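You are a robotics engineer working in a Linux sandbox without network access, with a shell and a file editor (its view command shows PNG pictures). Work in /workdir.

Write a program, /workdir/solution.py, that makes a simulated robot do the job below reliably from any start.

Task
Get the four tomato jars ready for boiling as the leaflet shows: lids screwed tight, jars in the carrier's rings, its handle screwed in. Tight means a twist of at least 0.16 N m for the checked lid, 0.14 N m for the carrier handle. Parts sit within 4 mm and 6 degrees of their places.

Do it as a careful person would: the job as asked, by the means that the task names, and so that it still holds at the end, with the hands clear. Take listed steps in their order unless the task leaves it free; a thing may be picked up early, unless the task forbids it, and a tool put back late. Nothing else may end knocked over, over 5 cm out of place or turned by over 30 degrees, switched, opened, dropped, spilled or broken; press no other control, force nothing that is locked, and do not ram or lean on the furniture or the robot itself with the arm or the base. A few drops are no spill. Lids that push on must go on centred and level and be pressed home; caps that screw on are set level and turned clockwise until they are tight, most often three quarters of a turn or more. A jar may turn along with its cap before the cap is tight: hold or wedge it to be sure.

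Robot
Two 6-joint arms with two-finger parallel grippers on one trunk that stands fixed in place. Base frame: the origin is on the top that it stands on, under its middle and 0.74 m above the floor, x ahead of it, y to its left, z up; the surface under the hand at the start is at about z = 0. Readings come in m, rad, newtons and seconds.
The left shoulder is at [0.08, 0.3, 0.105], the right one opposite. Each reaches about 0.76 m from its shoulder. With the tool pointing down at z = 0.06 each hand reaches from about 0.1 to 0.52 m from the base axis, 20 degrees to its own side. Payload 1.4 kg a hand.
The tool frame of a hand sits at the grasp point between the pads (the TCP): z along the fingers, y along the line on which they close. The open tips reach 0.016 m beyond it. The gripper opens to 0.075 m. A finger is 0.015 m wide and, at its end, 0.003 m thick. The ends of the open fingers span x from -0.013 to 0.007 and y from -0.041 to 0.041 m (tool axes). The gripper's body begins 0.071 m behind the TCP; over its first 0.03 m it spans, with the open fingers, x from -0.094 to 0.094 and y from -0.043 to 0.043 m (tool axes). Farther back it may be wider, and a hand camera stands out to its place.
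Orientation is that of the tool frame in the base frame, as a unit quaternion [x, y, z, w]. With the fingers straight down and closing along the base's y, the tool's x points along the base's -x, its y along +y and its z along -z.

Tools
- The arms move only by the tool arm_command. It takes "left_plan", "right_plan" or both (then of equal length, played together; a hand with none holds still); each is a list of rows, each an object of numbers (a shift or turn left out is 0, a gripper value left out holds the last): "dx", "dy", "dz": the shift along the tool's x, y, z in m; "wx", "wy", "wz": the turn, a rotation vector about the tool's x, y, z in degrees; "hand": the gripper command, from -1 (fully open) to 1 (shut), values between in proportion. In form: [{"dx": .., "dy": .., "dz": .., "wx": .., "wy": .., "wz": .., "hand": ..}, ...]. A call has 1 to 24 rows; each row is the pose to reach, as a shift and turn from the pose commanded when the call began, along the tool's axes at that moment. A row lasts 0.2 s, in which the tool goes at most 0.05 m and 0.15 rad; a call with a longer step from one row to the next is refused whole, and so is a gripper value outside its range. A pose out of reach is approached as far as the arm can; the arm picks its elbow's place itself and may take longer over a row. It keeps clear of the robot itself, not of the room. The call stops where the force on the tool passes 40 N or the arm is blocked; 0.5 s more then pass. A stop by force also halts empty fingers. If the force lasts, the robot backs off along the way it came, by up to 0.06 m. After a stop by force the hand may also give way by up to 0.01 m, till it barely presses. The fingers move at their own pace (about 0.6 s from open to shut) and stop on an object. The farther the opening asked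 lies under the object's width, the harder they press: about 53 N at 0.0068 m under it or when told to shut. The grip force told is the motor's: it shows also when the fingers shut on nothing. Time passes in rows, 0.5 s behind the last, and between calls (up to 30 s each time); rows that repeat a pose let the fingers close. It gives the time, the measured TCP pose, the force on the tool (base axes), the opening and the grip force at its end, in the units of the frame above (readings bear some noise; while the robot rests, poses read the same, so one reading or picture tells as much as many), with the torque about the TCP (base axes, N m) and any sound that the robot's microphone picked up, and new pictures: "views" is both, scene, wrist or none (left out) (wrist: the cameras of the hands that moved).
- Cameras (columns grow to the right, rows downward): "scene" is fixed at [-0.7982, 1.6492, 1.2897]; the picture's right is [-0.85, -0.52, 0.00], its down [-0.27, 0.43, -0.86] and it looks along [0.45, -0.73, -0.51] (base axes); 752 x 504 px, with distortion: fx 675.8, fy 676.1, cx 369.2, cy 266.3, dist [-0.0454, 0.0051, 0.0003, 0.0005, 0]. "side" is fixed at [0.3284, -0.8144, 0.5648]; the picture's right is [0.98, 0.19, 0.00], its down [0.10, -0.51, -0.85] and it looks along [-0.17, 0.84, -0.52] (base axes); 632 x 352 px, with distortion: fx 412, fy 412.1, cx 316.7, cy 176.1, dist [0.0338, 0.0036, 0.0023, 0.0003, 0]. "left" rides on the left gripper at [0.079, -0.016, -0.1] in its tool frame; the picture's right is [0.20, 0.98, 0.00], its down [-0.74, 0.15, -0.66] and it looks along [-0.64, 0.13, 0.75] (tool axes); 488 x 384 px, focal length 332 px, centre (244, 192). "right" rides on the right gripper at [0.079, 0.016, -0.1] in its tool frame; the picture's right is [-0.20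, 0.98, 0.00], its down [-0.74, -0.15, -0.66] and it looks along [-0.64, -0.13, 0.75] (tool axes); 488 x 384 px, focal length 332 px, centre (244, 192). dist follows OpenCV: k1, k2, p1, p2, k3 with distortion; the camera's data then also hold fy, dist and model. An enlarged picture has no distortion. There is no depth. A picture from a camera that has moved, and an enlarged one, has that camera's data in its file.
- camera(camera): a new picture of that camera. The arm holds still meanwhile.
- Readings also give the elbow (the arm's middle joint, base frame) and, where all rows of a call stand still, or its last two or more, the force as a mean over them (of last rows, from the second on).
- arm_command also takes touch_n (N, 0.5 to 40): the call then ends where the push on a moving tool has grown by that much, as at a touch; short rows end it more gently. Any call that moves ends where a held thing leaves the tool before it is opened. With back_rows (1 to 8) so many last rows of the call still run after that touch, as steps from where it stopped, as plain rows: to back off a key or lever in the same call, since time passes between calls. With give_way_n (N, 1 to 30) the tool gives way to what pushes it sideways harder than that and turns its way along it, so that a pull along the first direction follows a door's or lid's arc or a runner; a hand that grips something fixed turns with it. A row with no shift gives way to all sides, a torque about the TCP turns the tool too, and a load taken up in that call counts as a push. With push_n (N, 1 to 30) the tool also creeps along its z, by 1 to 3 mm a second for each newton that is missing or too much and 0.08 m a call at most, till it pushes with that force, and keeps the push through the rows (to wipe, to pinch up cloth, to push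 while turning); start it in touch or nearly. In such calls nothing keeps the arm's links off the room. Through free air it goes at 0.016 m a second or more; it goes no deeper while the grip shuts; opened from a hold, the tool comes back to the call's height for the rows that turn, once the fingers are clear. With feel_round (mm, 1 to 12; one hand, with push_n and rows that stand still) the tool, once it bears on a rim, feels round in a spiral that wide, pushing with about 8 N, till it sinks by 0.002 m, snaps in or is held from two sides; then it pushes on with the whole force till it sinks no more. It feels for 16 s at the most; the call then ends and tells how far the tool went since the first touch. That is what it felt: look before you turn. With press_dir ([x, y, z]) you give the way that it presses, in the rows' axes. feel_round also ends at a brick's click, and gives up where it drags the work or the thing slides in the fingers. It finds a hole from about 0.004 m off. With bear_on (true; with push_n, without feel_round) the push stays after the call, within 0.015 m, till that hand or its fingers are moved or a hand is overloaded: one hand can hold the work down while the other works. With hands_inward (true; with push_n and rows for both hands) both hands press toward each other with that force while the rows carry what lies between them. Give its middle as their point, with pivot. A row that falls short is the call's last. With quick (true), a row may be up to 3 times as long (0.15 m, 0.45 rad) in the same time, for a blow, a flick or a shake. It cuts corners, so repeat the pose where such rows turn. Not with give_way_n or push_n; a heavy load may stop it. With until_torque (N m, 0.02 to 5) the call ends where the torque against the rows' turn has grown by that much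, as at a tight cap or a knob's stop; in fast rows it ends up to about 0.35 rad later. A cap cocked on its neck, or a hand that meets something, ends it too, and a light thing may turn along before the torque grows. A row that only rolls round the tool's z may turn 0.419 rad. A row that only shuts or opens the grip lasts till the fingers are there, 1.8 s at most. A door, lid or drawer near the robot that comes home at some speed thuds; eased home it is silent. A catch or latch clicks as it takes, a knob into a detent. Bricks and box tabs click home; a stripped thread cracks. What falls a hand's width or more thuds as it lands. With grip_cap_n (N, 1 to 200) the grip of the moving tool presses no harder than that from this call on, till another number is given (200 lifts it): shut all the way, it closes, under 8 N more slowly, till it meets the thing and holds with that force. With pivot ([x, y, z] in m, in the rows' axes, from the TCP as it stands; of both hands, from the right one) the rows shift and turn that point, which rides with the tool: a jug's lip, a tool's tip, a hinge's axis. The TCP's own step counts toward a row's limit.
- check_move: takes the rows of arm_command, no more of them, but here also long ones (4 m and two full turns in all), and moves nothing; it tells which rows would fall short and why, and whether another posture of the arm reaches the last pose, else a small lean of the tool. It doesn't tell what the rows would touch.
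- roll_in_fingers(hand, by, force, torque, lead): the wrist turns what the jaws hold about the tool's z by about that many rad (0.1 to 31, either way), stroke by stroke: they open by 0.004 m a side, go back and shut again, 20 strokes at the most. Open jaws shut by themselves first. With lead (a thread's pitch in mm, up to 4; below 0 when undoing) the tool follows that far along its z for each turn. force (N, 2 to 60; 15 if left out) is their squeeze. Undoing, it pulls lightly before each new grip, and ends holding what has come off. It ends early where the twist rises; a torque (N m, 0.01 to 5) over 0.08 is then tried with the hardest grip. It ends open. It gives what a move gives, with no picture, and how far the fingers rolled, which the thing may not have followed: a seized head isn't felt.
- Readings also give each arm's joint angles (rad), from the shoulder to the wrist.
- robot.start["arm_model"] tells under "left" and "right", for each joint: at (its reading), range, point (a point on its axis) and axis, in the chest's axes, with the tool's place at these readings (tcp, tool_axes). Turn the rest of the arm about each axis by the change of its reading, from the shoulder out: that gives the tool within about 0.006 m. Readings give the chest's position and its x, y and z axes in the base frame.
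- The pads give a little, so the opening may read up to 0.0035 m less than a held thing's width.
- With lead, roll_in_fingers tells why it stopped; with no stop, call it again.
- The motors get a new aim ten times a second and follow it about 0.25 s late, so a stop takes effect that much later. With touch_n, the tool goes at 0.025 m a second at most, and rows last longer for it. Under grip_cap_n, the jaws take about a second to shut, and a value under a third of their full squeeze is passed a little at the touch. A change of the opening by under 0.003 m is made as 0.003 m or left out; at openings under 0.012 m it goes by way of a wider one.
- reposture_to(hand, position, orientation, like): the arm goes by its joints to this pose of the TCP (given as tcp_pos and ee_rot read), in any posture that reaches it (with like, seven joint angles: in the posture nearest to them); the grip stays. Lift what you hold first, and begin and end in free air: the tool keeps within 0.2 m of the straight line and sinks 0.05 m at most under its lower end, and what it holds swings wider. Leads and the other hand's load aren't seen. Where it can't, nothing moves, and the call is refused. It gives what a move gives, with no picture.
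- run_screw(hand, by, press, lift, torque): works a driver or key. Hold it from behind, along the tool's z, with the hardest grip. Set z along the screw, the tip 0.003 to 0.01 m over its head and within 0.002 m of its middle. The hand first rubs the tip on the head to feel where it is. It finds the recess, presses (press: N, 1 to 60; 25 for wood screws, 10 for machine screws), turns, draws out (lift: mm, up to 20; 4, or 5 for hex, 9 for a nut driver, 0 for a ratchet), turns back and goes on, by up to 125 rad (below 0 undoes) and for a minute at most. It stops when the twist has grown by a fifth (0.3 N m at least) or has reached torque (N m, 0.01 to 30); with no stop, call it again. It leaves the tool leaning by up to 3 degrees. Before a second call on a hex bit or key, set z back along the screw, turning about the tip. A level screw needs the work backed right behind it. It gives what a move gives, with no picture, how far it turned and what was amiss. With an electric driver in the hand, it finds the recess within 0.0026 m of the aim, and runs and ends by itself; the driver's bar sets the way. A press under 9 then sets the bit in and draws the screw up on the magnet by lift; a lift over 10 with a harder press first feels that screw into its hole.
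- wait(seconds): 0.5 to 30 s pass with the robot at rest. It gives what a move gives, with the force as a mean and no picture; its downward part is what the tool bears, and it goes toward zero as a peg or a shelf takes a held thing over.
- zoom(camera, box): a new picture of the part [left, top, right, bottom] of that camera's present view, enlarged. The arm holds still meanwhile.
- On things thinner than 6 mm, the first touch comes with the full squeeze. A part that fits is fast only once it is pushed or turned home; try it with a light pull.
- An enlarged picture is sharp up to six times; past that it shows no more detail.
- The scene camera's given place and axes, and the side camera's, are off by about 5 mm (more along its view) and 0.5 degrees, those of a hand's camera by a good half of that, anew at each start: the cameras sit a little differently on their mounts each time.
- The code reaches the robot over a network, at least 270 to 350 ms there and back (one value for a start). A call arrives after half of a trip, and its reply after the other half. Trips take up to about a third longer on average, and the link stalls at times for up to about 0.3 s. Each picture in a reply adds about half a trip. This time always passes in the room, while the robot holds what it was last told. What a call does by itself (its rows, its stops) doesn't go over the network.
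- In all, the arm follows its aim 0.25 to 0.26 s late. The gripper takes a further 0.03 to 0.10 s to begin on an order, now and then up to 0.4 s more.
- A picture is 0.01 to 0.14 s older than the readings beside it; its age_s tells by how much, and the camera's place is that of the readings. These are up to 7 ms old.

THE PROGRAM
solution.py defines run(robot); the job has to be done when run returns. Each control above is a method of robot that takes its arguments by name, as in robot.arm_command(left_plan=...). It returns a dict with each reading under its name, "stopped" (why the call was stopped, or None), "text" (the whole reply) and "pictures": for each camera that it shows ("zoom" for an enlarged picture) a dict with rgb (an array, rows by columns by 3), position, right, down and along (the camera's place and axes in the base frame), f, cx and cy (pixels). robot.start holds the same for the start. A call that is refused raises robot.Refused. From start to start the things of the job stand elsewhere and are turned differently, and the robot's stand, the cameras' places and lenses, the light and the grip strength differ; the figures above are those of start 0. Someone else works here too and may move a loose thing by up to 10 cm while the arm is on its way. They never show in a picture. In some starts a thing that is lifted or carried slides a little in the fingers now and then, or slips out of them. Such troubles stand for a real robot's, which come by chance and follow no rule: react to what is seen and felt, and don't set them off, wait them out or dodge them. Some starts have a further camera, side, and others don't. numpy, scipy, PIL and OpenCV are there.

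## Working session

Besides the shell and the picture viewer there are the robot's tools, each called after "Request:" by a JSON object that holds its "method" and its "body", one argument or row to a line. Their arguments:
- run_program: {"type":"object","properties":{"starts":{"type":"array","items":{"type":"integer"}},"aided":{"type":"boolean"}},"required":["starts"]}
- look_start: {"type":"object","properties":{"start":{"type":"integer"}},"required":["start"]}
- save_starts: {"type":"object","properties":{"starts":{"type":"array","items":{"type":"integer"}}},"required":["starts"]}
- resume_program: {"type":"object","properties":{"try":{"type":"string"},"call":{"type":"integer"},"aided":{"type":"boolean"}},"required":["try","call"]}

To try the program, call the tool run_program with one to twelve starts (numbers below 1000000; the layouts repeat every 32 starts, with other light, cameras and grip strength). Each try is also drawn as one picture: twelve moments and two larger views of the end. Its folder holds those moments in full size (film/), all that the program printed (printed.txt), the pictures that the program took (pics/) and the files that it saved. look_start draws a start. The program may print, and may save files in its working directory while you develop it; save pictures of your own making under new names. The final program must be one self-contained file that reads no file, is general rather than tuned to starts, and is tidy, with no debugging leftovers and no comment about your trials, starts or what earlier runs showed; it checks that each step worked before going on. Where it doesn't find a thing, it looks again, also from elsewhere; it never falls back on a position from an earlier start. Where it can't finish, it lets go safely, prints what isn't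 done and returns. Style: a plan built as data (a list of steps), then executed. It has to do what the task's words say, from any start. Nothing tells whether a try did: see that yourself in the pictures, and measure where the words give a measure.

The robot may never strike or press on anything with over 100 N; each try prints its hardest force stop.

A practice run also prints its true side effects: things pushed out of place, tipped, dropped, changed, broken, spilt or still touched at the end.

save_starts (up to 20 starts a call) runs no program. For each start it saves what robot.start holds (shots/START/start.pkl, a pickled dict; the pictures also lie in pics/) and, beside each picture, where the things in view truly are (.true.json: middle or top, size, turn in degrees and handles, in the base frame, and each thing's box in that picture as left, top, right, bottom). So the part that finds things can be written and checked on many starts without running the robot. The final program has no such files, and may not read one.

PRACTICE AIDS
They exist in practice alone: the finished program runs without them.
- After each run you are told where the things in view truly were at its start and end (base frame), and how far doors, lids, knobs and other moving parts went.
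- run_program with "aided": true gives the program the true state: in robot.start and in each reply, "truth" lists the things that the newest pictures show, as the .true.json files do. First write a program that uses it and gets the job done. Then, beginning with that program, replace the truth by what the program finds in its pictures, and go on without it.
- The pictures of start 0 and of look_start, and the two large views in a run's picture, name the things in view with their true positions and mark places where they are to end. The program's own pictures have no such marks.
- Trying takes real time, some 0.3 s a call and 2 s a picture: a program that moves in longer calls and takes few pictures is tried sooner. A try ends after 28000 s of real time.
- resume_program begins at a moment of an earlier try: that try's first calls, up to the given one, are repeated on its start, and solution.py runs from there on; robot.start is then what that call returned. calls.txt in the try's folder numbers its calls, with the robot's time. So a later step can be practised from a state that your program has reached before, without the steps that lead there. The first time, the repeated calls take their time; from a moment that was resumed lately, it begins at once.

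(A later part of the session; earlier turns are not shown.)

```bash
cd /workdir; cat src/d_calib.py src/e_see.py
```

```text
from c_arm import *  # DEV
# ---------------------------------------------------------------------------
# The carrier's drain holes: they place the carrier and calibrate the arms
# ---------------------------------------------------------------------------


def sample(image, pixels, border=0):
    """The picture's values at a 2-d array of pixel positions."""
    pixels = np.clip(pixels, -9, 9999).astype(np.float32)
    return cv2.remap(image, pixels[..., 0], pixels[..., 1], cv2.INTER_LINEAR, borderValue=(border,) * 4)


def chart(centre, half, cell, height):
    """The points of a level square, as rows (y) of columns (x)."""
    x, y = np.meshgrid(np.arange(-half, half, cell) + centre[0], np.arange(-half, half, cell) + centre[1])
    return np.stack([x, y, np.full_like(x, height)], -1)


def peaks(score, size, least):
    """Rows and columns of the local maxima, the strongest first."""
    top = (score >= cv2.dilate(score, np.ones((size, size), np.uint8))) & (score > least)
    rows, columns = np.nonzero(top)
    order = np.argsort(-score[rows, columns])
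    return rows[order], columns[order]


def dark_spots(view, centre, half):
    """Pixels of hole-sized dark spots on a grey ground."""
    cell = 0.0006
    points = chart(centre, half, cell, PLATE_H)
    pixels = view.project(points)
    flat = sample(view.rgb.astype(np.float32), pixels)
    seen = cv2.erode(sample(view.open_area().astype(np.float32), pixels), np.ones((11, 11))) > 0.99
    light = np.log(flat.mean(-1) + 10)
    soft = cv2.GaussianBlur(light, (0, 0), 1.3)
    around = [np.roll(soft, (round(8.5 * np.sin(a)), round(8.5 * np.cos(a))), (0, 1)) for a in np.arange(12) * np.pi / 6]
    contrast = np.min(around, 0) - cv2.GaussianBlur(light, (0, 0), 2.2)
    ground = cv2.GaussianBlur(flat, (0, 0), 6)
    grey = (ground[..., 0] - ground[..., 2]) < 0.33 * ground[..., 0]
    spots = []
    for row, column in list(zip(*peaks(contrast * (seen & grey), 11, 0.1)))[:80]:
        near = np.s_[row - 8:row + 9, column - 8:column + 9]
        if soft[near].shape == (17, 17):
            depth = np.clip((soft[row, column] + contrast[row, column] - soft[near]) / contrast[row, column] - 0.25, 0, 0.5)
            depth *= norm(np.moveaxis(np.mgrid[-8:9, -8:9], 0, -1)) < 8.3
            if depth.sum() > 15:
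                spots.append((points[near] * depth[..., None]).sum((0, 1)) / depth.sum())
    return view.project(np.reshape(spots, (-1, 3)))


class Sighting:
    """The camera's pose in the carrier's frame, as the holes in one picture give it."""

    def __init__(self, view, camera, weight, holes):
        self.view, self.camera, self.weight, self.holes = view, camera, weight, holes

    def carrier(self, like=None):
        """The carrier's pose; of its two alike turns the one nearer to a given pose."""
        if like is not None and (self.view.T @ inv(self.camera))[:3, 0] @ like[:3, 0] < 0:
            self.camera = turn(2, np.pi) @ self.camera
        return self.view.T @ inv(self.camera)


def laid_flat(T, height=0.0):
    return pose([T[0, 3], T[1, 3], height], rot(2, np.arctan2(T[1, 0], T[0, 0])))


def sight_carrier(view, near, half=0.14, least=13):
    spots = dark_spots(view, near, half)
    if len(spots) < least:
        return None
    flat = view.on_level(spots, PLATE_H)
    flat_tree, pixel_tree = cKDTree(flat), cKDTree(spots)
    guesses = []
    for yaw in rad(np.arange(0, 180, 4)):
        model = HOLES @ rot(2, yaw).T
        middles = (flat[:, None] - model[::7]).reshape(-1, 3)
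        votes = np.exp(-(flat_tree.query(middles[:, None] + model, distance_upper_bound=0.012)[0] / 0.005) ** 2).sum(1)
        guesses += [(votes[k], pose(middles[k], rot(2, yaw))) for k in np.argsort(-votes)[:3]]
    scale = view.f / norm(view.T[:3, 3] - flat.mean(0))
    best = None
    for _, guess in sorted(guesses, key=lambda g: -g[0])[:10]:
        camera, shift = inv(guess) @ view.T, np.zeros(6)
        for tolerance in (0.007, 0.004, 0.002, 0.001):
            gap, match = pixel_tree.query(view.project(HOLES, camera @ twist(shift)))
            used = gap < max(tolerance * scale, 1.0)
            if used.sum() < 0.6 * least:
                break

            def misfit(x):
                pixels = view.project(HOLES[used], camera @ twist(x)) - spots[match[used]]
                return np.r_[pixels.ravel() / np.hypot(0.25, 0.00012 * scale), x / 0.1]
            fit = least_squares(misfit, shift, method="lm")
            shift = fit.x
        else:
            rings = len(set(np.nonzero(used)[0] // 7))
            score = used.sum() - 0.1 * fit.cost
            if used.sum() >= least and rings >= 3 and (best is None or score > best[0]):
                best = score, camera @ twist(shift), fit.jac, used
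    if best is None:
        return None
    _, camera, jacobian, used = best
    doubt = inv(jacobian.T @ jacobian) + np.diag(np.r_[np.full(3, 0.0004), np.full(3, rad(0.1))] ** 2)
    sighting = Sighting(view, camera, np.linalg.cholesky(inv(doubt)).T, used)
    return sighting if angle(sighting.carrier()[:3, 2], Z) < rad(12) else None


def calibrate(arms, sightings, carrier):
    """Fit the arms' errors and the carrier's pose to the sightings; those that don't agree are left out."""
    n = len(ERROR_MEAN)
    for sighting in sightings:
        sighting.carrier(carrier)
    sightings = sorted(sightings, key=lambda s: arms.index(s.view.arm))

    def misfit(x):
        C = carrier @ twist(np.r_[x[0], x[1], 0, 0, 0, x[2]])
        parts, priors = [], [x[3:]]
        for arm, z in zip(arms, x[3:].reshape(-1, n)):
            errors = ERROR_MEAN + ERROR_SPREAD * z
            group = [s for s in sightings if s.view.arm is arm]
            tools = arm.true_pose(np.array([HOME] + [s.view.q for s in group]), 0.0, errors)
            priors.append((tools[0] - forward(arm.hand, HOME))[:3, 3] / 0.002)
            if group:
                off = untwist(inv(C @ np.array([s.camera for s in group])) @ tools[1:] @ arm.given_mount @ twist(errors[12:18]))
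                off = np.einsum("nij,nj->ni", np.array([s.weight for s in group]), off)
                parts.append((off / (1 + (norm(off)[:, None] / 6) ** 2) ** 0.25).ravel())
        return np.concatenate(parts + priors)
    x = np.r_[np.zeros(3), *[(arm.errors - ERROR_MEAN) / ERROR_SPREAD for arm in arms]]
    while sightings:
        x = least_squares(misfit, x, method="lm", ftol=1e-4).x
        worst = norm(misfit(x)[:6 * len(sightings)].reshape(-1, 6))
        if worst.max() < 6:
            break
        del sightings[worst.argmax()]
    for arm, z in zip(arms, x[3:].reshape(-1, n)):
        arm.errors = ERROR_MEAN + ERROR_SPREAD * z
    for sighting in sightings:
        sighting.view.refresh()
    return carrier @ twist(np.r_[x[0], x[1], 0, 0, 0, x[2]]), sightings
from d_calib import *  # DEV
# ---------------------------------------------------------------------------
# Colours
# ---------------------------------------------------------------------------


def ramp(value, zero, one):
    return np.clip((value - zero) / (one - zero), 0, 1)


def white_of(views):
    """A camera's colour cast, from the paper, the steel and the table's wood in its pictures."""
    pixels = np.vstack([view.rgb[::4, ::4].reshape(-1, 3) for view in views]).astype(float)
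    pixels = pixels[(pixels.max(1) < 250) & (pixels.min(1) > 25)]
    blue = pixels[:, 2] / pixels.sum(1) * (pixels.min(1) > 110)
    white = np.array([1.04, 1.02, 0.94])
    if (blue > 0.28).sum() > 500:
        white = np.median(pixels[blue > np.percentile(blue[blue > 0.28], 40)], 0)
    r, g, b = (pixels / white).T
    wood = 3 * g - 2 * b - r > 0.05 * (r + g + b)
    if wood.sum() > 500:
        white[1] /= np.clip(np.percentile(((r + b) / (2 * g))[wood], 70), 0.95, 1.05)
    return white / white.mean()


class Tones:
    """How red, how like wood and how dark a view is at given pixels, and whether these are in sight."""

    def __init__(self, view, pixels):
        flat = pixels.reshape(-1, pixels.shape[-2], 2)
        colour = sample(view.rgb, flat).reshape(pixels.shape[:-1] + (3,)) / view.arm.white.astype(np.float32)
        r, g, b = np.moveaxis(colour, -1, 0)
        total = r + g + b + 25
        self.red, self.wood = (r - 2 * g + b) / total, (3 * g - 2 * b - r) / total
        self.dark = np.log((3 * np.percentile(view.rgb[::16, ::16], 70) + 25) / total)
        self.free = sample(view.free, flat).reshape(total.shape) > 250


def plain(tones):
    return ramp(tones.wood, 0.075, 0.015)


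def checked(tones):
    return ramp(tones.wood, 0.13, 0.02)


def tomato(tones):
    return ramp(tones.red, 0.0, 0.4)


def behind_glass(tones):
    return ramp(tones.wood, 0.05, -0.1)


def black(tones):
    return (ramp(tones.wood, 0.09, 0.03) + ramp(tones.dark, 0.5, 1.3)) / 2


# ---------------------------------------------------------------------------
# Fitting outlines. A model lists cylinders along z: radius, low, high, colour.
# Without length it is a disc; with low above high, a disc sunk under a rim.
# ---------------------------------------------------------------------------

LID_TOP = [(0.0249, LID_H / 2, LID_H / 2, checked)]
JAR_TOP = [(0.0212, JAR_H / 2, 0.0345, tomato)]
JAR_SIDE = [(0.024, -0.036, 0.024, behind_glass), (0.021, 0.024, 0.036, behind_glass)]
HANDLE_SIDE = [(KNOB_R, HANDLE_L / 2 - KNOB_L, HANDLE_L / 2, black),
               (ROD_R, SOCKET_L - HANDLE_L / 2, HANDLE_L / 2 - KNOB_L, plain),
               (SOCKET_R, -HANDLE_L / 2, SOCKET_L - HANDLE_L / 2, plain)]


def outline(model, eye):
    """For each cylinder, the points of its outline from the eye, and the outline's direction there."""
    across = np.cross(Z, CIRCLE)
    for k, (radius, low, high, _) in enumerate(model):
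        side = CIRCLE @ eye > radius
        if low >= high:
            shown = np.abs(CIRCLE @ eye - radius) * radius * (eye[2] - low) > (low - high) * norm(eye[:2]) ** 2 / 2
            shown &= eye[2] - low > 0.2 * norm(eye)
            yield (radius * CIRCLE + np.where(side, low, high)[:, None] * Z)[shown], across[shown]
            continue
        tops, bottoms = side != (eye[2] > high), side != (eye[2] < low)
        step = 1 if radius > 0.02 else 2
        points = [(radius * CIRCLE[tops] + high * Z)[::step], (radius * CIRCLE[bottoms] + low * Z)[::step]]
        along = [across[tops][::step], across[bottoms][::step]]
        if norm(eye[:2]) > 1.2 * radius:
            heights = np.arange(low + 0.002, high, 0.004)[:, None] * Z
            for sign in (1, -1):
                a = np.arctan2(eye[1], eye[0]) + sign * np.arccos(radius / norm(eye[:2]))
                points.append(radius * rot(2, a)[:, 0] + heights)
                along.append(np.tile(Z, (len(heights), 1)))
        points, along = np.vstack(points), np.vstack(along)
        shown = np.ones(len(points), bool)
        rays = points[:, None] + unit(eye - points)[:, None] * np.arange(-0.15, 0.15, 0.003)[:, None]
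        for other in model[:k] + model[k + 1:]:
            shown &= cylinder(pose(), *other[:3])(rays).min(1) > 0.001
        yield points[shown], along[shown]


def edges(view, model, T, shift, within):
    """Outline points in sight, their outward normals in the picture, how far out the edge lies, and if one does."""
    eye = apply(inv(T), view.T[:3, 3])
    scale = view.f / norm(eye)
    step = max(0.0004 * scale, 0.5)
    half = int(max(within * scale, 1.5) / step + 1)
    offsets = np.arange(-half - 3, half + 3) * step + step / 2
    found = []
    for (points, along), (_, low, high, colour) in zip(outline(model, eye), model):
        if not len(points):
            continue
        pixels = view.project(apply(T, points))
        ways = unit(view.project(apply(T, points + 1e-4 * along)) - pixels)
        normals = ways[:, ::-1] * [1, -1]
        normals *= np.sign(((pixels - view.project(apply(T, (low + high) / 2 * Z))) * normals).sum(1))[:, None]
        lines = pixels[:, None] + shift[:2] + normals[:, None] * (offsets[:, None] + shift[2])
        tones = Tones(view, lines + ways[:, None] * np.array([-2, 0, 2])[:, None, None, None] * step)
        profile = colour(tones).mean(0)
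        drop = ndimage.correlate1d(profile, np.array([2, 3, 3, -3, -3, -2]) / 8, axis=1)[:, 3:-2]
        drop *= ndimage.minimum_filter1d(tones.free.all(0), 6, axis=1)[:, 3:-2]
        at = np.clip((drop * (1 - 0.4 * np.linspace(-1, 1, 2 * half + 1) ** 2)).argmax(1), 1, 2 * half - 1)
        before, peak, after = (drop[np.arange(len(at)), at + k] for k in (-1, 0, 1))
        fine = np.clip((after - before) / np.maximum(4 * peak - 2 * before - 2 * after, 1e-3), -1, 1)
        sight = tones.free[1, :, half:half + 6].all(1)
        found.append([part[sight] for part in (points, normals, (at - half + fine) * step, peak > 0.2)])
    return [np.concatenate(parts) for parts in zip(*found)] or [np.zeros((0, 3)), np.zeros((0, 2)), np.zeros(0), np.zeros(0, bool)]


def fit_outline(model, guess, views, spread, within=0.012, trust_last=False):
    """The pose whose outline best fits the edges in the views, with a share of fitting points for each view.

    spread is how far the guess may be off: level, in height, in heading (rad) and in slope (rad)."""
    T, shifts = guess, np.zeros((len(views), 3))
    level_axis = np.cross(Z, guess[:3, 2])
    axes = guess[:3, :3] if norm(level_axis) < 0.5 else frame(Z, guess[:3, 2])[:3, :3]
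    moves = np.zeros((5, 6))
    moves[:3, :3], moves[3:, 3:] = np.diag(np.array(spread)[[0, 0, 1]]), (axes[:, :2] * spread[2:]).T
    loose = np.reshape([[0.003 * view.f, 0.003 * view.f, 0.35] for view in views], (-1, 3))
    if trust_last:
        loose[-1, :2] *= 0.1
    x = np.zeros(5 + loose.size)

    def posed(x):
        move = x[..., :5] @ moves
        return pose(guess[:3, 3] + move[..., :3], twist(move)[..., :3, :3] @ guess[:3, :3])
    for within in np.maximum(within * np.array([1, 0.7, 0.45, 0.3, 0.2, 0.1, 0.1]), 0.002):
        rows, gaps, doubts, shares = [np.zeros((0, len(x)))], [[]], [[]], []
        nearby = posed(x[:5] + 1e-3 * np.eye(5))
        for k, view in enumerate(views):
            points, normals, gap, hit = edges(view, model, T, shifts[k], within)
            scale = view.f / norm(view.T[:3, 3] - T[:3, 3])
            shares.append(((hit & (np.abs(gap) < max(0.0012 * scale, 1.0))).sum(), len(hit)))
            change = view.project(apply(nearby, points[hit])) - view.project(apply(T, points[hit]))
            J = np.zeros((hit.sum(), len(x)))
            J[:, :5] = (change * normals[hit]).sum(-1).T / 1e-3
            J[:, 5 + 3 * k:8 + 3 * k] = np.column_stack([normals, np.ones(len(hit))])[hit] * loose[k]
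            rows.append(J)
            gaps.append(gap[hit])
            doubts.append(np.full(hit.sum(), np.hypot(0.7, max(0.0005, within / 5) * scale)))
        J, gap, doubt = np.vstack(rows), np.concatenate(gaps), np.concatenate(doubts)
        step = np.zeros(len(x))
        for _ in range(5):
            weight = 1 / (doubt ** 2 + (gap - J @ step) ** 2)
            step = np.linalg.solve(J.T * weight @ J + np.eye(len(x)), J.T @ (weight * gap) - x)
        x += step
        T, shifts = posed(x), x[5:].reshape(-1, 3) * loose
    return T, np.reshape(shares, (-1, 2))
```

```bash
cd /workdir; cat src/f_find.py src/g_cell.py
```

```text
from e_see import *  # DEV
# ---------------------------------------------------------------------------
# The kinds of parts, and finding them in pictures from above
# ---------------------------------------------------------------------------


class Kind:
    """Parts of one kind: how many, their weight (kg), and their shape as cylinders and as spheres."""

    def __init__(self, name, count, weight, body, spheres):
        self.name, self.count, self.weight, self.body = name, count, weight, body
        self.spheres = np.array(spheres, float)
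        self.radius = max(radius for radius, _, _ in body)
        self.half = max(high for _, _, high in body)


JAR = Kind("jar", 4, 0.25, [(JAR_R, -JAR_H / 2, JAR_H / 2)],
           [(0, 0, z, 0.029) for z in (-0.013, 0.013)] + [(*(0.018 * p + z * Z), 0.012) for p in CIRCLE[::8] for z in (-0.031, 0.031)])
LID = Kind("lid", 4, 0.0, [(LID_R, -LID_H / 2, LID_H / 2)], [(*(0.018 * p), 0.011) for p in CIRCLE[::6]])
HANDLE = Kind("handle", 1, 0.08, [part[:3] for part in HANDLE_SIDE],
              [(0, 0, -0.06, 0.015), (0, 0, 0.055, 0.019)] + [(0, 0, z, 0.009) for z in (-0.036, -0.014, 0.008, 0.028)])


class Thing:
    """A part, with its middle and axis: toward a jar's mouth, a lid's top, the handle's knob."""

    def __init__(self, kind, T, views=()):
        self.kind, self.T, self.views = kind, T, list(views)
        self.seat = None
        self.turned, self.tight, self.mouth_seen = 0.0, False, False

    @property
    def at(self):
        return self.T[:3, 3]

    @property
    def upright(self):
        return self.T[2, 2] > 0.8

    @property
    def model(self):
        return {JAR: JAR_TOP if self.upright else JAR_SIDE, LID: LID_TOP, HANDLE: HANDLE_SIDE}[self.kind]

    def shapes(self):
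        return [cylinder(self.T, *part) for part in self.kind.body]

    def gap_to(self, other):
        """The distance from its axis to another thing's surface."""
        axis = apply(self.T, np.linspace(-1, 1, 7)[:, None] * max(self.kind.half - 0.015, 0) * Z)
        return min(shape(axis).min() for shape in other.shapes())

    def in_sight(self, view):
        """The share of its outline that a view could show."""
        eye = apply(inv(self.T), view.T[:3, 3])
        points = apply(self.T, np.vstack([part for part, _ in outline(self.model, eye)]))
        return (sample(view.free, view.project(points)[None]) > 250).mean() if len(points) > 10 else 0.0

    def colouring(self, view):
        """How red and how dark its middle is in a view (the handle's knob); None if hidden."""
        radius, low, high, _ = self.model[0]
        eye = apply(inv(self.T), view.T[:3, 3])
        face = frame((low + high) / 2 * Z, eye if low < high else Z)
        tones = Tones(view, view.project(apply(self.T @ face, radius * CIRCLE * np.array([0.2, 0.45, 0.7])[:, None, None])))
        if tones.free.mean() < 0.3:
            return None
        red = tones.red[tones.free]
        return red.mean(), np.percentile(red, 15), np.median(tones.dark[tones.free]), plain(tones)[tones.free].mean()

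    def looks_right(self, view):
        seen = self.colouring(view)
        if seen is None:
            return False
        red, least_red, dark, bare = seen
        if self.kind is JAR:
            return least_red > 0.12 and red > 0.17 if self.upright else red > 0.045 and dark > -0.15
        if self.kind is LID:
            return bare > 0.7 and least_red < 0.1 and (red > 0.025 or dark < -0.1)
        return red < 0.05 and dark > 0.45


CELL = 0.003
CORNER = np.array([-0.06, -0.63])


class Chart:
    """The table from above at one height, merged from several views."""

    def __init__(self, views, height):
        x, y = np.meshgrid(CORNER[0] + CELL * np.arange(230), CORNER[1] + CELL * np.arange(440))
        self.points = np.stack([x, y, np.full_like(x, height)], -1)
        sums = np.zeros((6,) + x.shape, np.float32)
        for view in views:
            tones = Tones(view, view.project(self.points))
            way = view.T[:3, 3] - self.points
            weight = tones.free * way[..., 2] ** 2 / norm(way) ** 4
            board = ramp(tones.red, -0.012, -0.035) * ramp(tones.wood, 0.26, 0.2)
            for total, value in zip(sums, [plain(tones), ramp(tones.red, 0.02, 0.1), ramp(tones.red, 0.12, 0.25),
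                                           ramp(tones.dark, 0.5, 1.1), board, 1]):
                total += weight * value
        self.plain, self.reddish, self.red, self.dark, self.board = sums[:5] / (sums[5] + 0.05)
        self.known = sums[5] > 0.5

    def best(self, terms, headings, size):
        """For each cell the best score over the headings, and that heading.

        A term is a layer, a factor and a test of points in a template's frame; it adds the layer's mean there."""
        local = chart((0, 0), (size // CELL + 0.5) * CELL, CELL, 0.0) + [CELL / 2, CELL / 2, 0]
        score, heading = np.full(self.plain.shape, -9.0), np.zeros(self.plain.shape)
        for a in headings:
            x, y, _ = np.moveaxis(local @ rot(2, a), -1, 0)
            total = 0
            for layer, factor, test in terms:
                kernel = test(x, y).astype(np.float32)
                total = total + cv2.filter2D(layer, -1, factor * kernel / kernel.sum(), borderType=cv2.BORDER_CONSTANT)
            heading[total > score] = a
            score = np.maximum(score, total)
        return score, heading

    def search(self, terms, headings, size, least, apart, allowed=True, most=8):
        """Level poses of the best matches."""
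        score, heading = self.best(terms, headings, size)
        cells = list(zip(*peaks(score * allowed, int(apart / CELL) * 2 + 1, least)))[:most]
        return [pose(self.points[cell], rot(2, heading[cell])) for cell in cells]


def within_disc(inner, outer, at=0.0):
    return lambda x, y: (np.hypot(x - at, y) >= inner) & (np.hypot(x - at, y) < outer)


def within_box(half_x, half_y, at=0.0, band=None):
    def test(x, y):
        beyond = np.maximum(np.abs(x - at) - half_x, np.abs(y) - half_y)
        return beyond < 0 if band is None else (beyond > 0.002) & (beyond < band)
    return test


def find_leaflet(views):
    """The middle of the leaflet's front foot edge."""
    table = Chart(views, 0.0)
    paper = table.plain * (1 - table.dark)
    terms = [(paper, 1, within_box(0.009, 0.21, 0.009)), (paper, -0.7, within_box(0.006, 0.21, -0.006)),
             (paper, -0.3, lambda x, y: (np.abs(x - 0.006) < 0.009) & (np.abs(np.abs(y) - 0.225) < 0.015))]
    found = table.search(terms, rad(np.arange(-8, 9, 1)), 0.245, 0.35, 0.1, table.points[..., 0] > 0.35)
    return found[0] if found else None


def find_boards(views):
    table = Chart(views, BOARD_H)
    layer = np.maximum(table.board, table.plain * 0.5).astype(np.float32) - 0.5 * table.known.astype(np.float32)
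    terms = [(layer, 1, within_box(*BOARD_HALF)), (layer, -0.6, within_box(*BOARD_HALF, band=0.014)),
             (layer, 0.3, within_box(*(BOARD_HALF - 0.014), band=0.014))]
    return [laid_flat(T) for T in table.search(terms, rad(np.arange(-90, 90, 3)), 0.19, 0.13, 0.1, most=2)]


def find_trivet(views):
    table = Chart(views, TRIVET_H)
    iron = table.plain * ramp(table.dark, 0, 0.3)
    terms = [(iron, 1, within_box(0.02, TRIVET_HALF, 0.02)), (iron, -0.6, within_box(0.007, TRIVET_HALF, -0.007)),
             (iron, -0.4, lambda x, y: (np.abs(x - 0.02) < 0.02) & (np.abs(np.abs(y) - TRIVET_HALF - 0.007) < 0.007))]
    found = table.search(terms, [0], 0.1, 0.45, 0.1, table.points[..., 0] > 0.35, most=1)
    return [laid_flat(T) for T in found]


def candidates(views, allowed):
    """Things that the views may show, where a test of points allows them."""
    low, high = Chart(views, 0.022), Chart(views, 0.083)
    area = allowed(low.points)
    terms = [(high.red, 1, within_disc(0, 0.017)), (high.red, -0.5, within_disc(0.027, 0.036))]
    found = [Thing(JAR, pose([*T[:2, 3], 0.047])) for T in high.search(terms, [0], 0.04, 0.35, 0.025, area)]

    body = low.reddish * np.maximum(low.plain, 0.3)
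    terms = [(body, 1, within_box(0.032, 0.02)), (body, -0.8, within_box(0.039, 0.027, band=0.012))]
    found += [Thing(JAR, frame([*T[:2, 3], 0.03], T[:3, 0]))
              for T in low.search(terms, rad(np.arange(0, 180, 10)), 0.07, 0.35, 0.035, area, 10)]

    face = low.plain * (1 - low.dark) * (0.6 + 0.4 * ramp(cv2.blur(low.reddish, (5, 5)), 0, 0.3))
    terms = [(face, 1, within_disc(0, 0.021)), (face, -0.8, within_disc(0.029, 0.038))]
    found += [Thing(LID, pose([*T[:2, 3], 0.014])) for T in low.search(terms, [0], 0.04, 0.25, 0.03, area, 12)]

    steel = low.plain * (1 - low.reddish)
    terms = [(steel * low.dark, 0.5, within_disc(0, 0.011, 0.056)), (steel * low.dark, -0.5, within_disc(0.021, 0.028, 0.056)),
             (steel, 0.5, within_box(0.052, 0.003, -0.012)), (steel, -0.5, within_box(0.04, 0.008, -0.005, 0.008)),
             (steel, 0.15, within_disc(0, 0.009, -0.06))]
    return found + [Thing(HANDLE, frame([*T[:2, 3], 0.02], T[:3, 0]))
                    for T in low.search(terms, rad(np.arange(0, 360, 5)), 0.09, 0.2, 0.03, area, 4)]


def refit(thing, views, spread=None, within=0.012, trust_last=False):
    """Fit a thing to the views that could show it; returns those that do, and their share."""
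    if spread is None:
        spread = [0.015, 0.006] + ([0.005, 0.005] if thing.kind is JAR and thing.upright else [0.25, 0.25])
    sight = [thing.in_sight(view) for view in views]
    views = [view for view, share in zip(views, sight) if share > 0.35]
    thing.T, counts = fit_outline(thing.model, thing.T, views, spread, within, trust_last)
    shares = counts[:, 0] / np.maximum(counts[:, 1], 1)
    good = [(view, share) for view, share in zip(views, shares)
            if share > (0.5 if thing.upright and thing.kind is not HANDLE else 0.3) and thing.looks_right(view)]
    return [view for view, _ in good], sum(share for _, share in good) / (len(views) + 0.5)
from f_find import *  # DEV
def trace(*words): pass  # DEV
# ---------------------------------------------------------------------------
# What is known of the table, and moving and looking about over it
# ---------------------------------------------------------------------------

PARK = np.array([-0.9, -0.6, 1.7, 1.45, 1.57, 0])
SURVEY = np.array([[-1.33, -0.68, 1.97, 1.41, 1.83, -1.48], [-0.56, -0.57, 1.98, 1.42, 2.14, -1.89],
                   [-1.22, -0.18, 1.71, 1.39, 0.71, 1.70], [-1.07, -0.67, 2.19, 1.27, 1.20, 1.86],
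                   [-1.01, -0.58, 1.83, 1.33, 1.09, 1.33], [-0.08, -0.79, 2.16, 1.43, 1.20, 1.80],
                   [0.21, -0.20, 1.36, 1.43, 1.18, 1.78], [0.32, -0.32, 1.69, 1.43, 1.10, 1.72],
                   [0.43, 0.21, 1.35, 1.44, 0.75, 1.77], [0.60, -0.66, 1.91, 1.30, 1.57, 1.60],
                   [0.93, -0.39, 1.70, 1.20, 1.45, 1.90]])
BODY = np.array([[*foot(hand)[:2], z, 0.042] for hand in SIDE for z in (0.02, 0.06, 0.1)] + [[0, 0, 0.03, 0.055]]
                + [[-0.28 * z, 0, 0.06 + z, 0.045] for z in np.arange(0, 0.3, 0.05)])
SKIM = 0.005  # flat supports count as this much lower, since fingertips have to come close to them


def robot_spheres(hand, q, width):
    centres, radii = arm_spheres(hand, q)
    tool = hand_spheres(hand, width)
    return np.column_stack([np.r_[centres, apply(forward(hand, q), tool[:, :3])], np.r_[radii, tool[:, 3]]])


class Cell:
    def __init__(self, robot):
        self.arms = [Arm(robot, hand) for hand in SIDE]
        self.carrier = self.leaflet = self.rings = None
        self.boards, self.trivets, self.things, self.sightings, self.misses = [], [], [], [], []
        self.mapped = False
        self.rng = np.random.default_rng(0)

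    def other(self, arm):
        return self.arms[arm is self.arms[0]]

    def nearer_arm(self, point):
        return min(self.arms, key=lambda arm: norm(point - foot(arm.hand)))

    def loose(self, kind):
        return [thing for thing in self.things if thing.kind is kind and thing.seat is None]

    def seated(self, kind, seat):
        return next((thing for thing in self.things if thing.kind is kind and thing.seat == seat), None)

    def supports(self):
        return [level(-SKIM)] + [box(T, [*-BOARD_HALF, -0.1], [*BOARD_HALF, BOARD_H - SKIM]) for T in self.boards]

    def obstacles(self, skip=()):
        front, half = (pose(0.44 * X), 0.4) if self.leaflet is None else (self.leaflet, 0.22)
        shapes = MAST + [box(front @ pose(-0.003 * X, rot(1, 0.45)), [0, -half, -0.1], [0.3, half, 0.3])]
        shapes += [box(T, [0, -TRIVET_HALF, 0], [0.18, TRIVET_HALF, TRIVET_H]) for T in self.trivets]
        shapes += [cylinder(T @ pose(PEG_AT * X), 0.003, 0, 0.022) for T in self.boards if T[1, 3] < self.carrier[1, 3]]
        if self.carrier is not None:
            shapes += [cylinder(self.carrier, PLATE_R, -0.1, PLATE_H - SKIM)]
            shapes += [cylinder(self.carrier @ pose(ring), RING_R - 0.002, 0, RING_TOP - 0.002) for ring in RINGS]
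        return shapes + [shape for thing in self.things if thing not in skip for shape in thing.shapes()]

    def shapes(self, arm, skip=(), parked=False):
        """All that an arm has to keep clear of; until the table is mapped, that is the whole height of a jar."""
        other = self.other(arm)
        spheres = robot_spheres(other.hand, PARK if parked else other.q, other.width)
        shapes = [balls(spheres[:, :3], spheres[:, 3]), cylinder(pose(foot(other.hand)), 0.065, -0.1, 0.04)]
        if not self.mapped:
            shapes.append(lambda p: np.maximum(p[..., 2] - 0.1, 0.135 - norm(p[..., :2] - foot(arm.hand)[:2])))
        return shapes + self.supports() + self.obstacles([*skip, arm.held and arm.held.thing])

    def go(self, arm, goal, width=None, margin=0.022):
        """Move an arm, with what it holds, to these joint angles."""
        if np.abs(arm.q - goal).max() < 0.02 and width is None:
            return
        load = arm.held.grip.carrying(arm.held.thing.kind) if arm.held else NOTHING
        space = Space(arm, self.shapes(arm) + [level(0.012)], max(arm.width, width or 0), load)
        way = space.route(arm.q, goal, margin) or space.route(arm.q, goal, 0.01)
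        if way is None:
            raise Trouble(f"found no free way for the {arm.hand} arm")
        arm.follow(way, grip=None if width is None else 1 - 2 * width / OPENING)

    def park(self, arm):
        if np.abs(arm.q - PARK).max() > 0.15:
            self.go(arm, PARK, OPENING)

    def view(self, arm, at=None, radius=0.0):
        view = arm.look(at, radius)
        other = self.other(arm)
        view.hide(np.vstack([BODY, robot_spheres(arm.hand, arm.q, arm.width)[8:13], robot_spheres(other.hand, other.q, other.width)]))
        return view

    def viewpoints(self, arm, point, distances, slants):
        """Joint angles from which the camera has a point in the free part of its picture, and its places."""
        round_ = rad(np.arange(0, 360, 15))
        side, slant, distance, roll = grid(round_, slants, distances, round_)
        cameras = pose(point) @ turn(2, side) @ turn(1, np.pi - slant) @ pose(-distance[:, None] * Z) @ turn(2, roll - side)
        q, slack = arm.reach(cameras @ turn(0, -0.25) @ inv(arm.mount))
        return q[slack > 0.06], cameras[slack > 0.06, :3, 3]

    def look_at(self, arm, thing, dislike=lambda ways: 0, slants=(0.15, 0.35, 0.55)):
        """A close picture of a thing, from a near place; dislike rates the directions from the thing to the camera."""
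        q, eyes = self.viewpoints(arm, thing.at, (0.19, 0.24, 0.3), slants)
        cost = norm((q - arm.q) * [1, 1, 1, 0.7, 0.7, 0.4]) + 8 * norm(eyes - thing.at) + dislike(unit(eyes - thing.at))
        order = np.argsort(cost + self.rng.uniform(0, 0.2, len(q)))[:600]
        if not len(order):
            raise Trouble(f"found no place from which to see the {thing.kind.name}")
        q, eyes, cost = q[order], eyes[order], cost[order]
        top = thing.at + thing.upright * thing.kind.half * Z
        sight = top + unit(eyes - top)[:, None] * np.arange(0.03, 0.19, 0.015)[:, None]
        below = [other for other in self.things if other is thing or other.seat is not None and other.seat == thing.seat]
        screens = self.obstacles(below) + [cylinder(pose(foot(hand)), 0.045, -0.1, 0.04) for hand in SIDE]
        cost += 4 * ramp(np.minimum.reduce([shape(sight).min(1) for shape in screens]), 0.025, 0)
        cost += np.where(Space(arm, self.shapes(arm, parked=True) + [level(0.03)]).clearance(q) > 0.02, 0, np.inf)
        if np.isinf(cost.min()):
            raise Trouble(f"found no place from which to see the {thing.kind.name}")
        self.park(self.other(arm))
        self.go(arm, q[cost.argmin()], OPENING)
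        return self.view(arm, thing.at, thing.kind.half + 0.05)

    def inspect(self, arm, thing):
        """Fit a thing to close pictures from two sides; tells whether it is there."""
        views, good = [], []
        while len(good) < 2 and len(views) < 2 + len(good):
            seen = np.reshape([view.T[:3, 3] - thing.at for view in views], (-1, 1, 3))
            views.append(self.look_at(arm, thing, lambda ways: 4 * ramp(angle(ways, seen), 0.6, 0.2).sum(0)))
            if len(views) > 1:
                guess = Thing(thing.kind, thing.T)
                good, score = refit(guess, views)
                trace("inspect", guess, len(views), len(good), round(score, 2))  # DEV
        if len(good) < 2:
            return False
        thing.T, thing.views = guess.T, good
        if thing.kind is JAR and not thing.upright and not thing.mouth_seen:
            self.find_mouth(arm, thing)
        return True

    def find_mouth(self, arm, jar):
        """Look at one end of a lying jar: the tomato shows bright only through its mouth."""
        axis = jar.T[:3, 2]
        view = self.look_at(arm, jar, lambda ways: 8 * ramp(np.abs(ways @ axis), 0.7, 0.4), (0.55, 0.75, 0.95))
        axis = axis * np.sign((view.T[:3, 3] - jar.at) @ axis)
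        end = apply(frame(jar.at, axis), CIRCLE * np.array([0.004, 0.008, 0.012])[:, None, None] + 0.036 * Z)
        red = np.percentile(Tones(view, view.project(end)).red, 60)
        jar.T, jar.mouth_seen = frame(jar.at, axis if red > 0.25 else -axis), True
        jar.views = refit(jar, jar.views + [view], within=0.008)[0]
        trace("mouth", jar, round(float(red), 2), round(float(unit(view.T[:3, 3] - jar.at) @ axis), 2))  # DEV

    def survey(self, shaken=0.0):
        """Pictures of the whole table from both arms; shaken moves the places that they are taken from."""
        views = []
        for arm in self.arms:
            self.park(self.other(arm))
            space = Space(arm, self.shapes(arm))
            for q in np.clip(SURVEY + self.rng.normal(0, shaken, SURVEY.shape), Q_MIN + 0.08, Q_MAX - 0.08):
                if space.clearance(q)[0] > 0.015:
                    self.go(arm, q, OPENING, 0.03)
                    views.append(self.view(arm))
        return views

    def calibrate_arms(self):
        """Show each camera the empty carrier in many postures, and fit the arms' errors."""
        centre = self.carrier[:3, 3]
        for arm in self.arms[::-1]:
            self.park(self.other(arm))
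            q = self.viewpoints(arm, centre, (0.27, 0.32, 0.38), (0.1, 0.3, 0.5, 0.65))[0]
            q = q[Space(arm, self.shapes(arm)).clearance(q) > 0.03]
            chosen, apart = [], q[:, 5] + 9
            while len(chosen) < min(8, len(q)):
                chosen.append(q[apart.argmax()])
                apart = np.minimum(apart, norm((q - chosen[-1]) * [1, 1, 1, 1, 1, 0.5]))
            for goal in sorted(chosen, key=lambda q: -q[5]):
                self.go(arm, goal, margin=0.025)
                self.sightings += filter(None, [sight_carrier(self.view(arm, centre, 0.115), centre)])
        self.carrier, self.sightings = calibrate(self.arms, self.sightings, self.carrier)
        if min(sum(sighting.view.arm is arm for sighting in self.sightings) for arm in self.arms) < 4:
            raise Trouble("saw the carrier too seldom to calibrate the arms")

    def take_stock(self, views):
        """Find the loose parts anew; doubtful ones get a close look. Tells whether all parts are known."""
        def allowed(points):
            local = apply(inv(self.leaflet), points.reshape(-1, 3)).reshape(points.shape)
            return ((local[..., 0] < 0) | (np.abs(local[..., 1]) > 0.23)) & (points[..., 0] < 0.6)

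        def wanted(thing):
            return (sum(other.kind is thing.kind for other in self.things) < thing.kind.count
                    and all(thing.gap_to(other) > 0.4 * min(thing.kind.radius, thing.kind.half) for other in self.things))
        self.things = [thing for thing in self.things if thing.seat is not None]
        found = [(refit(thing, views)[1], thing) for thing in candidates(views, allowed)]
        for score, thing in sorted(found, key=lambda pair: -pair[0]):
            if score > 0.1 and wanted(thing) and (score > 0.55 or self.inspect(self.nearer_arm(thing.at), thing) and wanted(thing)):
                self.things.append(thing)
                trace("found", thing, round(score, 2))  # DEV
        return len(self.things) == JAR.count + LID.count + HANDLE.count
```

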